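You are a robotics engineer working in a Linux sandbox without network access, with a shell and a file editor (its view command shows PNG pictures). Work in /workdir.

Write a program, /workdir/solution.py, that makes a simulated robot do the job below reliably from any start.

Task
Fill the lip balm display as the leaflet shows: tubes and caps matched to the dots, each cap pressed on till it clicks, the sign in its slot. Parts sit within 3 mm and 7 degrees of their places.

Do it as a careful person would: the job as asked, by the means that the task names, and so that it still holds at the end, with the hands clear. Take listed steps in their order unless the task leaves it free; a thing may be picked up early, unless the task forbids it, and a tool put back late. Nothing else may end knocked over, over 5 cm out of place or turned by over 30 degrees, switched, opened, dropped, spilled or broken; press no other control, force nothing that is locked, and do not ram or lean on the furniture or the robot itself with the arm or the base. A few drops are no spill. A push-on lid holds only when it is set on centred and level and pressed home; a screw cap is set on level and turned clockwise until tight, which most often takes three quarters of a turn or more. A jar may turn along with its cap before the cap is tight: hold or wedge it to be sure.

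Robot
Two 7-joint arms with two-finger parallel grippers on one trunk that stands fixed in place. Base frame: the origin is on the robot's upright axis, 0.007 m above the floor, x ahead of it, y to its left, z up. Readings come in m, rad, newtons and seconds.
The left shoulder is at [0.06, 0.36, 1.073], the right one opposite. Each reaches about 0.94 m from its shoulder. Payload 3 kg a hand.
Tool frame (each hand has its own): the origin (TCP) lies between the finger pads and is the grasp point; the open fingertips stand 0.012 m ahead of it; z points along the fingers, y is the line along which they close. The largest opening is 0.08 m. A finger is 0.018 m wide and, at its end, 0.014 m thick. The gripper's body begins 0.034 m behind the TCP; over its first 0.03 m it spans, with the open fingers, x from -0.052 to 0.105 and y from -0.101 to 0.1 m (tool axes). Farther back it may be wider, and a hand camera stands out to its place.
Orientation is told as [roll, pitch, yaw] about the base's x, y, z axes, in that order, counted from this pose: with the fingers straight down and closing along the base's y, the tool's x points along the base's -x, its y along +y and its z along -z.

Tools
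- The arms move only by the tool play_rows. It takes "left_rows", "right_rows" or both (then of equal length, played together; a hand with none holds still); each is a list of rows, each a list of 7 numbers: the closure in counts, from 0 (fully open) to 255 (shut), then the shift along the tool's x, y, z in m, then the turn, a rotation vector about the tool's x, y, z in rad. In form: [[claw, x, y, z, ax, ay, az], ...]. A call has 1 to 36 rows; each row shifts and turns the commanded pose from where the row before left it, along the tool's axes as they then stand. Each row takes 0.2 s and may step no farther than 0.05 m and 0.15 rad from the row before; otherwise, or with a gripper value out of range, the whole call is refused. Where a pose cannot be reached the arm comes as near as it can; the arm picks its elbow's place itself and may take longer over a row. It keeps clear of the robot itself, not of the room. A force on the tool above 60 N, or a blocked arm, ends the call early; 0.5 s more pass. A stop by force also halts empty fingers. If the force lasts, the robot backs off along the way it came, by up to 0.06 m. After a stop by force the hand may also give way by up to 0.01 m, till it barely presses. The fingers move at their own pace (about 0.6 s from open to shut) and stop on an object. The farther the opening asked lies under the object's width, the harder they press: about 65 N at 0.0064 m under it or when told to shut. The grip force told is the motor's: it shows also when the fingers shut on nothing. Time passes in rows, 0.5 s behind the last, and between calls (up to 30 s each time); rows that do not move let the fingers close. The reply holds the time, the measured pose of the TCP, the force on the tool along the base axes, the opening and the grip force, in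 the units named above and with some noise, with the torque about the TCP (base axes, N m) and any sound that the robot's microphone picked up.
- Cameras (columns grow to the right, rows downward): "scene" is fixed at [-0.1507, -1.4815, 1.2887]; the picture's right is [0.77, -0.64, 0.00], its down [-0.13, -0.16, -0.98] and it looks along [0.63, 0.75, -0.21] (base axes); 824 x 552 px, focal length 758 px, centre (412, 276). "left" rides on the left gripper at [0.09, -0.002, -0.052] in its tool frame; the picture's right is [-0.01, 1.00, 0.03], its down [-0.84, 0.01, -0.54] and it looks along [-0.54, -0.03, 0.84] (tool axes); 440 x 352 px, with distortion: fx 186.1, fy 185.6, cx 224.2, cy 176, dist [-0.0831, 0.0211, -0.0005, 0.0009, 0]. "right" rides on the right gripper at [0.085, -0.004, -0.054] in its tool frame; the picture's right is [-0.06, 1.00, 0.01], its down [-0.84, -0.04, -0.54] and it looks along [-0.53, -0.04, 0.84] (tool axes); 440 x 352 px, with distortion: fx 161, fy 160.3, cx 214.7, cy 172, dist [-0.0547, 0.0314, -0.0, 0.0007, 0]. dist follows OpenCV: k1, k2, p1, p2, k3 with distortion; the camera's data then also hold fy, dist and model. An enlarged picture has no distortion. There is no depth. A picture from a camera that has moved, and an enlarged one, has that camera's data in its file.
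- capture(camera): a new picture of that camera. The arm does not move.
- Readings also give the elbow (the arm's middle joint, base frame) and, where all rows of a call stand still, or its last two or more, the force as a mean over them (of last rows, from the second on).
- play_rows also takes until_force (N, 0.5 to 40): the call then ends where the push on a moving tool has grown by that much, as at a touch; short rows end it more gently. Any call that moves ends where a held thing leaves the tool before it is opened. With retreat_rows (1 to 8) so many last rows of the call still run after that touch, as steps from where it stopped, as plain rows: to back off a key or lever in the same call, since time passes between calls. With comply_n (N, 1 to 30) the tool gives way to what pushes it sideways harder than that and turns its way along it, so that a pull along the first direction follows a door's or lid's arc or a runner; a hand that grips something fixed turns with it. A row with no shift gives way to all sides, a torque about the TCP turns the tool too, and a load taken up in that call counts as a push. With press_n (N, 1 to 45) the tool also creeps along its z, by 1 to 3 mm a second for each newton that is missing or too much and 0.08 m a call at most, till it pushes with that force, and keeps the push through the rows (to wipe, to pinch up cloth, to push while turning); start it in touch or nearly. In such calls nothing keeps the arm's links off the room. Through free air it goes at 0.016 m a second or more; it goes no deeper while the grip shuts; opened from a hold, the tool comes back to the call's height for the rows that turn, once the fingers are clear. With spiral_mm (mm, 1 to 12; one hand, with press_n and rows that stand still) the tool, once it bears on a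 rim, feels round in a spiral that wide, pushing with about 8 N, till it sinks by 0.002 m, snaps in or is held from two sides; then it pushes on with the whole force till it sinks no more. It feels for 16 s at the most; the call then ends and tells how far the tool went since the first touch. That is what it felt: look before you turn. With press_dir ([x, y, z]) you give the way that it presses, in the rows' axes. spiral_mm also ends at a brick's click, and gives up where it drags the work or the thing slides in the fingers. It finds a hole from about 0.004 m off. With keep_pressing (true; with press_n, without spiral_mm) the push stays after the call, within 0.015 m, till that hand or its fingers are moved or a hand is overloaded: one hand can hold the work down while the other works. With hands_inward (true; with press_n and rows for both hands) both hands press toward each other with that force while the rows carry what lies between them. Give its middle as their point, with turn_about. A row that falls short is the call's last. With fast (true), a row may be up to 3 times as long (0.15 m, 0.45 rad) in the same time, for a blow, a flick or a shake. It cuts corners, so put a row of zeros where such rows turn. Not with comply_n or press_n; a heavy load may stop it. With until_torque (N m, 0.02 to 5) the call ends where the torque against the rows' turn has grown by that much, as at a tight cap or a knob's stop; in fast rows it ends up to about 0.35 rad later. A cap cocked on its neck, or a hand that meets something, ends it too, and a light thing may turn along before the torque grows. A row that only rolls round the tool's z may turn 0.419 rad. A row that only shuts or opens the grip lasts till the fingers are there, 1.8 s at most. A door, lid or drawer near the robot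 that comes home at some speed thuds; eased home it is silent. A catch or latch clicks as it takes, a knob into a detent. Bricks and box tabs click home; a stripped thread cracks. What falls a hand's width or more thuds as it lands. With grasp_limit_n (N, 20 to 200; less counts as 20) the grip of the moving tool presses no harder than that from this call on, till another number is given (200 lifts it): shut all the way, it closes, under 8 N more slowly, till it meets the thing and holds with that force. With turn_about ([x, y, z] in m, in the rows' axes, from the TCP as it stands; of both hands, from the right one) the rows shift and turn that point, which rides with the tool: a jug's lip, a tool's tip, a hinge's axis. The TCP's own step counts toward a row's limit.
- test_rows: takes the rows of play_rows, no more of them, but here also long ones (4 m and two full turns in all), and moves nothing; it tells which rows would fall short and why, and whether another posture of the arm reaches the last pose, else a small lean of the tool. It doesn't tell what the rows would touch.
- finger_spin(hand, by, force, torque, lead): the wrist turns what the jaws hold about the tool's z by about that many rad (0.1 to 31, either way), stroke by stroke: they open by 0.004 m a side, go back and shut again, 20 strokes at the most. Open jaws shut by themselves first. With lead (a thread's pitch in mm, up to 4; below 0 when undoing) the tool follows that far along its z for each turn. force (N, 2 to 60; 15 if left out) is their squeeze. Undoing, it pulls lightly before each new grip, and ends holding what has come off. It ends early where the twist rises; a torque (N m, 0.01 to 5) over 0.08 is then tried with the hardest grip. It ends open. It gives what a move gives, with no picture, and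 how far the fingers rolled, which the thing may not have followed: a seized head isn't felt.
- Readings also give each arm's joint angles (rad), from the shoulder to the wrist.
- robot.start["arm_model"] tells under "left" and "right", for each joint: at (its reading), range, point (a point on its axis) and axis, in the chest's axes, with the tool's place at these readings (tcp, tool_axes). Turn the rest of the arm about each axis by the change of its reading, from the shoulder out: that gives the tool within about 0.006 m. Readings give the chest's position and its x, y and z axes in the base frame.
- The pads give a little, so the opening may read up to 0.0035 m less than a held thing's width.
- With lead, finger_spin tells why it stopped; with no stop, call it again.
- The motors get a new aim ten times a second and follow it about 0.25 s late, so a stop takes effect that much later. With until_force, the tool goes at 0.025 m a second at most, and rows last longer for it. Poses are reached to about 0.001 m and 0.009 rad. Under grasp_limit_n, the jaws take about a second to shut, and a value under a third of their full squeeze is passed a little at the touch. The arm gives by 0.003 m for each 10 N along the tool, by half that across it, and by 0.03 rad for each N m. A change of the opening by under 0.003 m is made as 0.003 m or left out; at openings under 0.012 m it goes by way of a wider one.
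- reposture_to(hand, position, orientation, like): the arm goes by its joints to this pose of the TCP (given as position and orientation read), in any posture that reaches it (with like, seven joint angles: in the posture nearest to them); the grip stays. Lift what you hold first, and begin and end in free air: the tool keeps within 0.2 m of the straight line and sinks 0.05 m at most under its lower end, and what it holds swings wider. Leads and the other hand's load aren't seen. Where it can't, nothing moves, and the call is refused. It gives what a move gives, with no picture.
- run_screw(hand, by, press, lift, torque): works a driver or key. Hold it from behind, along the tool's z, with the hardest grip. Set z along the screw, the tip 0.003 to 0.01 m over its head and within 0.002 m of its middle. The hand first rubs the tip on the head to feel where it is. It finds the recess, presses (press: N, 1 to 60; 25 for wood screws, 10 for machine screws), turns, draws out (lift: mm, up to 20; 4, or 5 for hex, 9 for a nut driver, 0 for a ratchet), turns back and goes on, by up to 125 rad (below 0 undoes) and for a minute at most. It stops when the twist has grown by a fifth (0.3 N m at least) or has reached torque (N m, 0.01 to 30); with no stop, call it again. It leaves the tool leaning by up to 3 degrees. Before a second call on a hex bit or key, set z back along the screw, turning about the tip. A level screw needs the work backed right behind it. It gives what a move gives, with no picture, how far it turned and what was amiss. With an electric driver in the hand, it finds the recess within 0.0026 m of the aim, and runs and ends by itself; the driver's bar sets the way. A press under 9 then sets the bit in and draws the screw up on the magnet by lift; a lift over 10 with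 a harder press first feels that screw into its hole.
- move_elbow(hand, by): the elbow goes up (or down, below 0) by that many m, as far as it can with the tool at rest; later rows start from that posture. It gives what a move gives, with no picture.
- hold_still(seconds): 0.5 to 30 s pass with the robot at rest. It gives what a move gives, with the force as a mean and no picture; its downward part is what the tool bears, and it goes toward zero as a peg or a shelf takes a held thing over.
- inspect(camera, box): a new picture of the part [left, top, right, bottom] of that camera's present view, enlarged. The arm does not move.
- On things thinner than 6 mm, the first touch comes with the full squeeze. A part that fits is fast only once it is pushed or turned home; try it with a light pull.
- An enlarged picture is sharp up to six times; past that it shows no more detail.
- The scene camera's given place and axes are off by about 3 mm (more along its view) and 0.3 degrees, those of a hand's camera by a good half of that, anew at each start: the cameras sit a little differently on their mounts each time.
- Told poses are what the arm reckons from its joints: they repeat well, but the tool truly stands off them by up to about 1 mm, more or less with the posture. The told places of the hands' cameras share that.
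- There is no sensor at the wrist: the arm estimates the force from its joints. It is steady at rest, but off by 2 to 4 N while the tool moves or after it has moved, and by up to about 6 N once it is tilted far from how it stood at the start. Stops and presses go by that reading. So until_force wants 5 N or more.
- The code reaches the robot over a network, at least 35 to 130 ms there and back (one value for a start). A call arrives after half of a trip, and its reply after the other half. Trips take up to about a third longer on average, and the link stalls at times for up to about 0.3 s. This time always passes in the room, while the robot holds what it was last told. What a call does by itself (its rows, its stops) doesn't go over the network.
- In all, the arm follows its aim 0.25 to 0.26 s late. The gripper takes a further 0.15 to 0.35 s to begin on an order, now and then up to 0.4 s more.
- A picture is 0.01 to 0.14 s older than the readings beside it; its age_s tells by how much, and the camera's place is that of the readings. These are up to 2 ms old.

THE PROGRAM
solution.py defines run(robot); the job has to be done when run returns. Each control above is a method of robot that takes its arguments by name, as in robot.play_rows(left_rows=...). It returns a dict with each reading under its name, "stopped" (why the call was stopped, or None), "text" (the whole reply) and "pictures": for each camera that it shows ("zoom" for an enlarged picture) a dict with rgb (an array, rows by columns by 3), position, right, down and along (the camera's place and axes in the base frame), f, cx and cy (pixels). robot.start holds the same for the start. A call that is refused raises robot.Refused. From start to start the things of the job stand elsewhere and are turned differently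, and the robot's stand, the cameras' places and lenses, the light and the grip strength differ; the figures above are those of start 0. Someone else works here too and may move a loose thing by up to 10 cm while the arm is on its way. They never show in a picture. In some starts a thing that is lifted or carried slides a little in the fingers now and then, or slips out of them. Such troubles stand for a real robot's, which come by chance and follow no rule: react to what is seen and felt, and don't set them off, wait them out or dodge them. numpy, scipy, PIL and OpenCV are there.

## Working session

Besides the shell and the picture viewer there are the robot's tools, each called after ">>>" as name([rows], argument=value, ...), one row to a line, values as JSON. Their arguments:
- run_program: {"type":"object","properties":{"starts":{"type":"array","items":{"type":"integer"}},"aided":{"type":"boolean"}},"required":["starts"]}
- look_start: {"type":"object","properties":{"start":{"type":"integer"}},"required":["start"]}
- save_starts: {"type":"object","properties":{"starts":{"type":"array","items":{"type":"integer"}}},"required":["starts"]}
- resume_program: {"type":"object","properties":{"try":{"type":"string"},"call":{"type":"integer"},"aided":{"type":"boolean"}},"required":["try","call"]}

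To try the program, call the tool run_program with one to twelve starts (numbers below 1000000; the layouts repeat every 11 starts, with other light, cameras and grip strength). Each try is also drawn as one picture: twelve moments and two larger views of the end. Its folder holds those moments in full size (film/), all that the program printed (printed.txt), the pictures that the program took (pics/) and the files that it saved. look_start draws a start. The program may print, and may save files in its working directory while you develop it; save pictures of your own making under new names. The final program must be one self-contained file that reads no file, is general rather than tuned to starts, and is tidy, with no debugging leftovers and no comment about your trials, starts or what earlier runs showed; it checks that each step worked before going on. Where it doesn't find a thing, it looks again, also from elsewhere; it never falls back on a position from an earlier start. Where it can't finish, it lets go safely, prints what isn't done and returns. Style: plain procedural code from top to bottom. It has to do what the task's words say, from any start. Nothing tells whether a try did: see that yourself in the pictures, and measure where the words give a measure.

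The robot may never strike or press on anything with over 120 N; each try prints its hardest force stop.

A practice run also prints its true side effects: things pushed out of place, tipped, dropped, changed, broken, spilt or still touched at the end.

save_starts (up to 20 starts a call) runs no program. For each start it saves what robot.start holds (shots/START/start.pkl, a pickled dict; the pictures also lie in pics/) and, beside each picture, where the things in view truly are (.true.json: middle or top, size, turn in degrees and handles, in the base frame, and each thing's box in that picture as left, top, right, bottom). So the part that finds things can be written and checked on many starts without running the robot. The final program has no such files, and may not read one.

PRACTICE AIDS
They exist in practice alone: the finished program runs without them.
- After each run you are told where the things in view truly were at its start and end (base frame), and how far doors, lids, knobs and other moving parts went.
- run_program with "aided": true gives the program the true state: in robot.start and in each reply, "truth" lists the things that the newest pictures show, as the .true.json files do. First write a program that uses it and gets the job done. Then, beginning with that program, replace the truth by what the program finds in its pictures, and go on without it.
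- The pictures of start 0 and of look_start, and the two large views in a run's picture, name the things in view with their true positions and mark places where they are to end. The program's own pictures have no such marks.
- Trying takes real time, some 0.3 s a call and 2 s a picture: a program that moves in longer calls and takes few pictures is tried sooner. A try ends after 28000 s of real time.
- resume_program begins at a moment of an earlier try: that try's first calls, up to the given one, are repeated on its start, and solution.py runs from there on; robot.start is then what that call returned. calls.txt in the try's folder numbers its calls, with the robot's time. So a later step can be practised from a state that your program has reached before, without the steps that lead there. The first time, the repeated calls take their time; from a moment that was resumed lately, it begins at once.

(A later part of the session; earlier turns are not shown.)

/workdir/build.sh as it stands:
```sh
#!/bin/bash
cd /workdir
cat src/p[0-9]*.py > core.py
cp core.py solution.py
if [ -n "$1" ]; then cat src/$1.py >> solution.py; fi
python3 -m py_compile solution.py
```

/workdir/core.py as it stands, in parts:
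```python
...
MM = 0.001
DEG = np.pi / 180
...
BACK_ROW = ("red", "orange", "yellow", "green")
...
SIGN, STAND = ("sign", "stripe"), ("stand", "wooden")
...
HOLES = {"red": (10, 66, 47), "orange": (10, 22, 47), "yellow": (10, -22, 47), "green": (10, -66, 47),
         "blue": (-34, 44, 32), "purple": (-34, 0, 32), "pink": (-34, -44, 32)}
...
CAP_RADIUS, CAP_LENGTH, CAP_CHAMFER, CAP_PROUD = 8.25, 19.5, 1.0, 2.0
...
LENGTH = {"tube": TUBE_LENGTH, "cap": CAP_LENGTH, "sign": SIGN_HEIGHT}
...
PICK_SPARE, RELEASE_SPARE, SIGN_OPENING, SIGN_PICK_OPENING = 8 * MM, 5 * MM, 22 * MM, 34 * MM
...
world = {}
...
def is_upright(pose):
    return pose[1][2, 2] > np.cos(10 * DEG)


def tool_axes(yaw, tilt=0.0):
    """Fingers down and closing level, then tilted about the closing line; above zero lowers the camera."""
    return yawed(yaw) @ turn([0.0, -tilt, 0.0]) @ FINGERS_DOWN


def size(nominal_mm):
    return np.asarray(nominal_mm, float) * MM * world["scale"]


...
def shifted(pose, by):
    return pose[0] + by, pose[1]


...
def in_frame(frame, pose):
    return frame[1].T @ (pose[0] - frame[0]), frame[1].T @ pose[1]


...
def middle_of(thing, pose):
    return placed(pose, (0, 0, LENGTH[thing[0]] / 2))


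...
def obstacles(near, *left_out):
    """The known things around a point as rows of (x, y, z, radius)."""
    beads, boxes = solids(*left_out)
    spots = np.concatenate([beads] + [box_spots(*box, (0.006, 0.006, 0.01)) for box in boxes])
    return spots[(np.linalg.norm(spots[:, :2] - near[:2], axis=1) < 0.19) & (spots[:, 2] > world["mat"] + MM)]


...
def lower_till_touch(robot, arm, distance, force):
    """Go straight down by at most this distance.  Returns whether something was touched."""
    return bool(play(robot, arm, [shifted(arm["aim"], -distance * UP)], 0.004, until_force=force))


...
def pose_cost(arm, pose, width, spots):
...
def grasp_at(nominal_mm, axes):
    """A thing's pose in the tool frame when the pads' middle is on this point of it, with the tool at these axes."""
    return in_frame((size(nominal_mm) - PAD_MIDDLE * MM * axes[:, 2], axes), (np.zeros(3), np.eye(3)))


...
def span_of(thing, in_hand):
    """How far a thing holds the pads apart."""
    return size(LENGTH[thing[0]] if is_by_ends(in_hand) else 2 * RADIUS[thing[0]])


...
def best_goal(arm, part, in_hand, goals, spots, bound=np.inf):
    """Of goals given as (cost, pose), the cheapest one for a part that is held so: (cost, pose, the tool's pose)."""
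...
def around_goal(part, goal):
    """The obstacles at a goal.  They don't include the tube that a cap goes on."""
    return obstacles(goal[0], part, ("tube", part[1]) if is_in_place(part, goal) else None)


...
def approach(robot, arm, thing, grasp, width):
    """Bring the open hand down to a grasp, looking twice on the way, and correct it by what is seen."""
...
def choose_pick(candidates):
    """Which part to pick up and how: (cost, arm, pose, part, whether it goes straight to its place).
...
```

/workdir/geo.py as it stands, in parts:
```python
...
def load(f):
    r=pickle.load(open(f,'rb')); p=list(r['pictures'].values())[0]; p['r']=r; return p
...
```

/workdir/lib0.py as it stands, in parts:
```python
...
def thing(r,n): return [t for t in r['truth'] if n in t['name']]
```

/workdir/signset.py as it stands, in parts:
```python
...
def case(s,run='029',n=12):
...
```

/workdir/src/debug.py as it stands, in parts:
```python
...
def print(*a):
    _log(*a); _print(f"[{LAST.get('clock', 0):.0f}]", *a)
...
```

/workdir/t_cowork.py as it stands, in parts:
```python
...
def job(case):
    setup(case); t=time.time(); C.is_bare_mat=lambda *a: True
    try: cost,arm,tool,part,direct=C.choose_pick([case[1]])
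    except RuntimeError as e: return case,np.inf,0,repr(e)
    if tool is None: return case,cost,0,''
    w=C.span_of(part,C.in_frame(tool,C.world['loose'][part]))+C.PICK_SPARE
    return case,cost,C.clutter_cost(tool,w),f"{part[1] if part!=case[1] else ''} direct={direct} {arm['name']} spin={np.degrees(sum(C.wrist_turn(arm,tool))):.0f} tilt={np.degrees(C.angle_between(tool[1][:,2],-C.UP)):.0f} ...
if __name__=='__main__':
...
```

```bash
cd /workdir && rm -rf src_bak11 && cp -r src src_bak11 && cat > rep.py <<'EOF'
import glob
def rep(a,b):
    fs=[g for g in glob.glob('src/p[0-9]*.py') if a in open(g).read()]
    assert len(fs)==1,(a,fs)
    s=open(fs[0]).read(); assert s.count(a)==1,a
    open(fs[0],'w').write(s.replace(a,b))
EOF
sed -n 1488,1522p core.py; python3 - <<'EOF'
from rep import rep
rep('GRASP_HEIGHTS = {"tube": (44, 49), "cap": (14,)}','GRASP_HEIGHTS = {"tube": (44, 49), "cap": (14, 21.5)}')
rep('''def best_holding(arm, part, pose, in_hand, width, spots):
''','''def opening_for(part, in_hand):
    """How wide the fingers open to go round a part, which need not lie midway between them."""
    return span_of(part, in_hand) + PICK_SPARE + 2 * abs(middle_of(part, in_hand)[1])


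def centred(part, in_hand):
    """A part's pose in the hand once the closing fingers have slid it to the middle."""
    return shifted(in_hand, -middle_of(part, in_hand) * (0, 1, 0))


def best_holding(arm, part, pose, in_hand, width, spots):
''')
rep('''    """The ways to hold a part as (own cost, its pose in the hand).  A fallen one may also be taken by its ends."""
''','''    """The ways to take a part as (own cost, its pose in the open hand).

    In a tight place it is taken by its very top or off the middle.  A fallen one may also be taken by its ends.
    """
''')
rep('''    grasps = [(0.5 * rank + 3 * abs(aside), grasp_at((aside, 0, height), tool_axes(0, tilt * DEG)))
              for aside in (0, -4.5, 4.5) for tilt in tilts for rank, height in enumerate(heights)]
''','''    sweeps = (0, -12, 12, -26, 26) if upright and part[0] == "cap" else (0,)
    grasps = [(0.5 * rank + 3 * abs(aside) + abs(sweep) + 10 * (height > LENGTH[part[0]]),
               grasp_at((aside, sweep, height), tool_axes(0, tilt * DEG)))
              for sweep, aside, tilt, (rank, height) in product(sweeps, (0, -4.5, 4.5), tilts, enumerate(heights))]
''')
rep('''            picking, tool = best_holding(arm, part, pose, in_hand, span_of(part, in_hand) + PICK_SPARE, here)
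            cost += picking
            if cost + least < best[0]:
                cost += best_goal(arm, part, in_frame(tool, pose), goals, there, best[0] - cost)[0]
''','''            picking, tool = best_holding(arm, part, pose, in_hand, opening_for(part, in_hand), here)
            cost += picking
            if cost + least < best[0]:
                cost += best_goal(arm, part, centred(part, in_frame(tool, pose)), goals, there, best[0] - cost)[0]
''')
rep('''            cost = pose_cost(arm, tool, width, spots) + (lift / 0.005) ** 2
''','''            cost = max(pose_cost(arm, tool, each, spots) for each in widths) + (lift / 0.005) ** 2
''')
rep('''    best = np.inf, None
    for spin in np.arange(0, 360, 10) * DEG:
''','''    best, widths = (np.inf, None), [width, *np.arange(span_of(part, in_hand), width - 0.015, 0.025)]
    for spin in np.arange(0, 360, 10) * DEG:
''')
rep('''    approach(robot, arm, part, grasp, span_of(part, in_frame(grasp, world["loose"][part])) + PICK_SPARE)
''','''    approach(robot, arm, part, grasp, opening_for(part, in_frame(grasp, world["loose"][part])))
''')
EOF
./build.sh; sed -i 's/w=C.span_of(part,C.in_frame(tool,C.world\[.loose.\]\[part\]))+C.PICK_SPARE/w=C.opening_for(part,C.in_frame(tool,C.world["loose"][part]))/; s/ t={time.time()-t:.1f}"/ w={w*1e3:.0f} t={time.time()-t:.1f}"/' t_cowork.py; cat > t_hard.py <<'EOF'
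import pickle,numpy as np,core as C,t_cowork as T
from multiprocessing import Pool
H=pickle.load(open('v/hard0.pkl','rb')); setup=T.setup
def one(case):
    _,cost,cl,txt=T.job(case)
    return f"{case[0]} {case[1][1]} {case[2][:2]*1e3} gap={case[3]*1e3:.0f} {cost:.0f}/{cl:.0f} "+txt[8:]
with Pool(2) as p: print('\n'.join(p.map(one,H,1)))
EOF
time OMP_NUM_THREADS=1 python3 t_hard.py
```

```text
        cost, tool = own + min(at_slot, 40), tool_holding(pose, in_hand)
        if cost < best[0]:
            cost += max(pose_cost(taker, each, SIGN_OPENING, spots) for each in (tool, drawn_back(tool, 0.05)))
            best = min(best, (cost, in_hand), key=lambda each: each[0])
    return best


def is_bare_mat(views, point):
    """Whether a patch around the point is plain and pale in the views that show it."""
    patch = point + np.array(list(product(np.linspace(-0.02, 0.02, 11), np.linspace(-0.02, 0.02, 11), [0])))
    hidden, verdicts = hidden_test(), []
    for view in views:
        pixels = project(view, patch)
        shown = in_picture(view, pixels) & ~hidden(view, patch)
        if shown.mean() > 0.7:
            _, saturation, value = sample(view["hsv"], pixels[None])[0][shown].T
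            verdicts.append(saturation.max() < 0.2 and value.min() > 0.65 * np.median(value))
    return bool(verdicts) and all(verdicts)


def free_place(part):
    """A point on bare mat with room around it, as near as can be to where both arms reach with ease."""
    spots = obstacles(np.array([0.7, 0.0]), part)
    options = []
    for x, y in product(np.arange(0.62, 0.78, 0.015), np.arange(-0.14, 0.15, 0.02)):
        room = np.linalg.norm(spots[:, :2] - (x, y), axis=1).min(initial=1.0)
        options.append((np.hypot(x - 0.68, y) + 5 * max(0.06 - room, 0), x, y, room))
    for _, x, y, room in sorted(options):
        point = np.array([x, y, world["mat"]])
        if room > 0.03 and is_bare_mat(world["views"], point):
            return point
    raise RuntimeError("there is no free place on the mat")


def mat_goals(part):
0 blue [ 868. -258.] gap=35 inf/0 
0 orange [ 825. -136.] gap=38 17/0 True right spin=-20 tilt=5 z=17 gap=4.1 w=47 t=3.2
1 blue [ 860. -143.] gap=33 26/0 True right spin=-10 tilt=10 z=24 gap=6.8 w=46 t=4.8
1 blue [ 871. -138.] gap=43 31/0 True right spin=170 tilt=20 z=23 gap=1.7 w=46 t=7.7
1 green [ 787. -282.] gap=60 3/3 True right spin=-30 tilt=5 z=16 gap=24.0 w=24 t=0.2
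3 purple [ 900. -118.] gap=29 inf/0 
3 green [845.  61.] gap=43 inf/0 
3 green [889.   7.] gap=60 inf/0 
3 green [893. -16.] gap=49 inf/0 
3 green [868.  -2.] gap=41 33/0 True left spin=-210 tilt=40 z=22 gap=4.2 w=23 t=2.8
3 purple [ 909. -114.] gap=38 inf/0 
3 purple [ 908. -201.] gap=46 13/5 True right spin=200 tilt=45 z=16 gap=4.8 w=23 t=0.6
3 green [860.  45.] gap=61 46/0 True left spin=-200 tilt=25 z=23 gap=2.5 w=71 t=8.1
3 green [858.  21.] gap=59 19/0 True left spin=-200 tilt=30 z=17 gap=4.4 w=45 t=1.3
3 purple [908. -93.] gap=42 inf/0 
3 purple [908. -91.] gap=43 inf/0 
4 pink [ 872. -194.] gap=47 18/0 True right spin=150 tilt=25 z=22 gap=3.1 w=23 t=1.7
4 pink [ 836. -173.] gap=33 33/0 True right spin=-30 tilt=5 z=23 gap=2.0 w=23 t=8.3
4 pink [ 866. -162.] gap=31 36/0 True right spin=-20 tilt=10 z=16 gap=2.1 w=71 t=8.3
4 pink [ 848. -169.] gap=30 19/0 True right spin=-30 tilt=5 z=16 gap=4.2 w=45 t=2.8
4 pink [ 868. -166.] gap=35 45/0 True right spin=-30 tilt=10 z=23 gap=2.7 w=71 t=11.9
4 pink [ 869. -198.] gap=42 14/5 True right spin=-20 tilt=25 z=16 gap=1.7 w=23 t=1.4
5 orange [877. -77.] gap=49 46/0 True right spin=-20 tilt=30 z=23 gap=2.2 w=72 t=7.7
5 purple [ 867. -356.] gap=72 7/5 True right spin=40 tilt=25 z=16 gap=9.5 w=23 t=0.4
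5 orange [874. -84.] gap=49 30/0 True right spin=160 tilt=30 z=23 gap=3.8 w=46 t=4.4
5 orange [862. -78.] gap=35 46/0 True right spin=80 tilt=30 z=23 gap=4.8 w=72 t=10.5
6 pink [829. -37.] gap=45 31/0 True right spin=-30 tilt=20 z=24 gap=2.8 w=47 t=7.8
7 pink [ 866. -129.] gap=36 19/0 True right spin=150 tilt=20 z=16 gap=4.6 w=48 t=1.9
7 pink [ 859. -128.] gap=40 23/0 True right spin=150 tilt=15 z=16 gap=2.0 w=48 t=5.0
7 purple [ 891. -113.] gap=50 inf/0 
7 purple [ 871. -103.] gap=32 46/0 True right spin=160 tilt=20 z=24 gap=1.9 w=75 t=12.4
7 purple [ 892. -130.] gap=34 inf/0 
7 pink [ 828. -135.] gap=53 15/0 True right spin=100 tilt=5 z=16 gap=8.2 w=48 t=3.9
8 orange [870. -31.] gap=39 37/0 True right spin=210 tilt=50 z=21 gap=1.8 w=23 t=4.1
8 yellow [ 872. -197.] gap=32 14/0 True right spin=170 tilt=25 z=22 gap=11.2 w=23 t=0.8
8 orange [870. -91.] gap=30 17/2 True right spin=200 tilt=35 z=22 gap=7.7 w=23 t=1.2
8 yellow [ 896. -323.] gap=92 15/11 True right spin=30 tilt=25 z=16 gap=8.7 w=23 t=0.8
8 orange [820. -42.] gap=33 20/0 True right spin=40 tilt=30 z=22 gap=1.9 w=23 t=2.4
8 yellow [ 886. -330.] gap=101 19/5 False right spin=-0 tilt=15 z=22 gap=11.0 w=23 t=1.5
8 purple [873. -91.] gap=28 19/0 True right spin=190 tilt=25 z=22 gap=3.5 w=23 t=1.4
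9 blue [ 736. -285.] gap=26 4/3 True right spin=10 tilt=5 z=17 gap=8.9 w=24 t=0.3
10 blue [ 881. -324.] gap=34 11/5 True right spin=40 tilt=25 z=18 gap=3.4 w=24 t=0.6
10 purple [ 846. -107.] gap=37 26/0 True right spin=-20 tilt=10 z=25 gap=7.5 w=48 t=4.4
real	1m47.249s
user	3m14.733s
sys	0m13.860s
```

```bash
cd /workdir && python3 - <<'EOF'
from rep import rep
rep('''def opening_for(part, in_hand):
    """How wide the fingers open to go round a part, which need not lie midway between them."""
    return span_of(part, in_hand) + PICK_SPARE + 2 * abs(middle_of(part, in_hand)[1])


''','')
rep('''    """The best grasp that serves both for picking a part up and for one of the goals: (cost, arm, pose)."""
    pose = world["loose"][part]
    here, there = obstacles(pose[0], part), around_goal(part, goals[0][1])
    best = np.inf, None, None
''','''    """The best grasp that serves both for picking a part up and for one of the goals: (cost, arm, pose, opening)."""
    pose = world["loose"][part]
    here, there = obstacles(pose[0], part), around_goal(part, goals[0][1])
    best = np.inf, None, None, None
''')
rep('''            picking, tool = best_holding(arm, part, pose, in_hand, opening_for(part, in_hand), here)
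''','''            width = span_of(part, in_hand) + PICK_SPARE + 2 * abs(middle_of(part, in_hand)[1])
            picking, tool = best_holding(arm, part, pose, in_hand, width, here)
''')
rep('''goals, there, best[0] - cost)[0]
                best = min(best, (cost, arm, tool), key=lambda each: each[0])
''','''goals, there, best[0] - cost)[0]
                best = min(best, (cost, arm, tool, width), key=lambda each: each[0])
''')
rep('(cost, arm, pose, part, whether it goes straight to its place)','(cost, arm, pose, opening, part, whether it goes straight to its place)')
rep('cost, arm, grasp, part, direct = choose_pick(','cost, arm, grasp, width, part, direct = choose_pick(')
rep('''    approach(robot, arm, part, grasp, opening_for(part, in_frame(grasp, world["loose"][part])))
''','''    approach(robot, arm, part, grasp, width)
''')
rep('''    if lower_till_touch(robot, arm, arm["aim"][0][2] - grasp[0][2], 8) and arm["at"][0][2] > grasp[0][2] + 3 * MM:
''','''    highest = grasp[0][2] + 3 * MM
    if thing[0] == "cap" and is_upright(pose):
        # Fingertips that come down on a low holder can still take a standing cap by its top.
        highest = pose[0][2] + size(CAP_LENGTH) + 8 * MM
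    if lower_till_touch(robot, arm, arm["aim"][0][2] - grasp[0][2], 8) and arm["at"][0][2] > highest:
''')
rep('''    for _ in range(4):
        before = arm["width"]
''','''    for _ in range(6):
        before = arm["width"]
''')
EOF
sed -i 's/cost,arm,tool,part,direct=/cost,arm,tool,w,part,direct=/; /w=C.opening_for/d' t_cowork.py
cat src/fresh.txt; cat src/limit.txt; awk '$2>303 && $2<313' runs/053_start92/calls.txt
```

```text
# resume shim: start afresh from any moment (development only)
LEAFLET_STEPS[:] = [[SIGN]]
_start_arms = start_arms
def start_arms(robot):
    s = dict(robot.robot.start)
    _log(sorted(s))
    s.setdefault('arm_model', {n: {'point': [[0.06, y, 0.0]]} for n, y in (('left', 0.36), ('right', -0.36))})
    s.setdefault('chest position', [0, 0, 1.0729])
    s['pictures'] = {n: robot.capture(camera=n)['pictures'][n] for n in ('left', 'right')}
    robot.start = s
    _start_arms(robot)
    arms['left']['first_joints'] = np.array([0.323, 0.042, 0.096, 2.168, -0.005, 0.932, 0.421])
    arms['right']['first_joints'] = np.array([0.127, -0.379, 0.126, 2.562, 0.056, 0.958, 0.211])
_measure_kit = measure_kit
def measure_kit(views):
    r = _measure_kit(views)
    if r:
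        world['done'] |= {(k, c) for k in ('tube', 'cap') for c in HOLES}
        world['clicked'] |= {('cap', c) for c in HOLES}
    return r
# stop after a few troubles (development only)
_draw_back = draw_back
def draw_back(robot):
    LAST['troubles'] = LAST.get('troubles', 0) + 1
    _draw_back(robot)
    if LAST['troubles'] >= 4: raise SystemExit
_recover_sign = recover_sign
def recover_sign(robot):
    LAST['pushes'] = LAST.get('pushes', 0) + 1
    if LAST['pushes'] > 16: raise SystemExit
    _recover_sign(robot)
216 303.4 s play_rows
217 304.6 s play_rows
218 306.5 s play_rows
219 310.4 s play_rows
220 310.5 s inspect
221 312.5 s play_rows
222 312.6 s inspect
```

```bash
cd /workdir && ./build.sh debug && python3 - <<'EOF'
s=open('src/fresh.txt').read().replace("LEAFLET_STEPS[:] = [[SIGN]]\n","")
s=s.replace("{(k, c) for k in ('tube', 'cap') for c in HOLES}","{(k, c) for k in ('tube', 'cap') for c in BACK_ROW} - {('cap', 'orange')}").replace("{('cap', c) for c in HOLES}","{('cap', c) for c in BACK_ROW} - {('cap', 'orange')}")
force='''
# force unusual cap grasps (development only)
FORCED = {'blue': (26, 14), 'purple': (26, 21.5), 'pink': (0, 21.5)}
_part_grasps = part_grasps
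def part_grasps(part, upright):
    if part[0] != 'cap' or not upright or part[1] not in FORCED: return _part_grasps(part, upright)
    sweep, height = FORCED[part[1]]
    return [(0, grasp_at((0, way * sweep, height), tool_axes(0, t * DEG))) for t in sorted(range(-65, 60, 5), key=abs) for way in (-1, 1)]
'''
open('src/force.txt','w').write(force)
open('solution.py','a').write(s+force)
EOF
python3 -m py_compile solution.py; awk 'length>120' core.py
```

```text
(no output)
```

>>> resume_program(try="053_start92", call=218, aided=true)

```text
start 92: the program ran to its end; ended at 658 s after 233 calls; force stops 0; side effects: none; picture: runs/054_start92/film.png
truly, at the start (base frame, m): lip balm display stand middle [0.789, -0.06, 0.768], turned -88.0 degrees; open lip balm tube middle [0.775, 0.137, 0.77], turned 13.0 degrees; open lip balm tube middle [0.836, 0.194, 0.77], turned -87.0 degrees; open lip balm tube middle [0.835, 0.127, 0.77], turned 104.0 degrees; open lip balm tube middle [0.791, 0.223, 0.77], turned 121.0 degrees; open lip balm tube middle [0.826, 0.099, 0.77], turned -141.0 degrees; open lip balm tube middle [0.846, 0.242, 0.77], turned 126.0 degrees; open lip balm tube middle [0.747, 0.11, 0.77], turned 33.0 degrees; header sign middle [0.851, -0.303, 0.781], turned 84.0 degrees; lip balm cap middle [0.784, -0.277, 0.75], turned 54.0 degrees; lip balm cap middle [0.774, -0.344, 0.75], turned -77.0 degrees; lip balm cap middle [0.73, -0.301, 0.75], turned -96.0 degrees; lip balm cap middle [0.737, -0.223, 0.75], turned -64.0 degrees; lip balm cap middle [0.724, -0.357, 0.75], turned 82.0 degrees; lip balm cap middle [0.783, -0.385, 0.75], turned 115.0 degrees; lip balm cap middle [0.807, -0.226, 0.75], turned 74.0 degrees
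truly, at the end (base frame, m): lip balm display stand middle [0.79, -0.06, 0.768], turned -87.0 degrees; open lip balm tube middle [0.797, 0.001, 0.795], turned -16.0 degrees; open lip balm tube middle [0.798, -0.04, 0.795], turned -147.0 degrees; open lip balm tube middle [0.801, -0.08, 0.795], turned 134.0 degrees; open lip balm tube middle [0.802, -0.12, 0.795], turned 141.0 degrees; open lip balm tube middle [0.757, -0.021, 0.781], turned -92.0 degrees; open lip balm tube middle [0.759, -0.061, 0.781], turned 116.0 degrees; open lip balm tube middle [0.76, -0.103, 0.781], turned 44.0 degrees; header sign middle [0.835, -0.058, 0.819], turned 93.0 degrees; lip balm cap middle [0.797, 0.001, 0.821], turned 89.0 degrees; lip balm cap middle [0.798, -0.04, 0.821], turned -31.0 degrees; lip balm cap middle [0.801, -0.08, 0.821], turned -95.0 degrees; lip balm cap middle [0.802, -0.12, 0.821], turned -64.0 degrees; lip balm cap middle [0.757, -0.021, 0.807], turned 35.0 degrees; lip balm cap middle [0.759, -0.061, 0.807], turned 75.0 degrees; lip balm cap middle [0.76, -0.103, 0.807], turned 124.0 degrees
[658] The display is filled.
```

```bash
cd /workdir && cat build.sh && ls && ls src && wc -l src/*
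```

```text
#!/bin/bash
cd /workdir
cat src/p[0-9]*.py > core.py
cp core.py solution.py
if [ -n "$1" ]; then cat src/$1.py >> solution.py; fi
python3 -m py_compile solution.py
__pycache__
b1.py
b_play.py
bf.sh
body.py
build.sh
core.py
dropset.py
e1.py
e2.py
ed.py
geo.py
lastpics.py
lg.sh
lib0.py
mkresume.py
mv.sh
off.py
pics
plain_A.py
plain_B.py
reach.py
rep.py
runs
sheet.py
shots
signset.py
snap.py
solution.py
src
src_bak10
src_bak11
src_bak3
src_bak4
src_bak5
src_bak6
src_bak7
src_bak8
src_bak9
start0
summ.py
t_a.py
t_amp.py
t_cal.py
t_cap.py
t_col.py
t_cowork.py
t_dims.py
t_drop.py
t_find.py
t_flat.py
t_guess.py
t_hand.py
t_hard.py
t_hue.py
t_lean.py
t_margin.py
t_margin2.py
t_mkworlds.py
t_moves.py
t_ms.py
t_ms2.py
t_ms3.py
t_pad.py
t_pick.py
t_pink.py
t_plan.py
t_plan2.py
t_plan3.py
t_plan4.py
t_scale.py
t_show.py
t_signoff.py
t_signplan.py
t_stand.py
t_survey.py
t_tmp.py
t_tmp2.py
t_vos.py
t_vos2.py
t_vos3.py
t_vos4.py
t_wide.py
tl.py
troublepics.py
v
debug.py
force.txt
fresh.txt
limit.txt
p1_head.py
p2_world.py
p3_motion.py
p4_vision.py
p5_find.py
p6_plan.py
p7_parts.py
p8_sign.py
p8_tfallen.py
p9_job.py
signdrop.txt
   149 src/debug.py
     8 src/force.txt
    20 src/fresh.txt
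    11 src/limit.txt
   183 src/p1_head.py
   103 src/p2_world.py
   181 src/p3_motion.py
   339 src/p4_vision.py
   464 src/p5_find.py
   275 src/p6_plan.py
   336 src/p7_parts.py
   211 src/p8_sign.py
   146 src/p8_tfallen.py
    86 src/p9_job.py
     6 src/signdrop.txt
  2518 total
```

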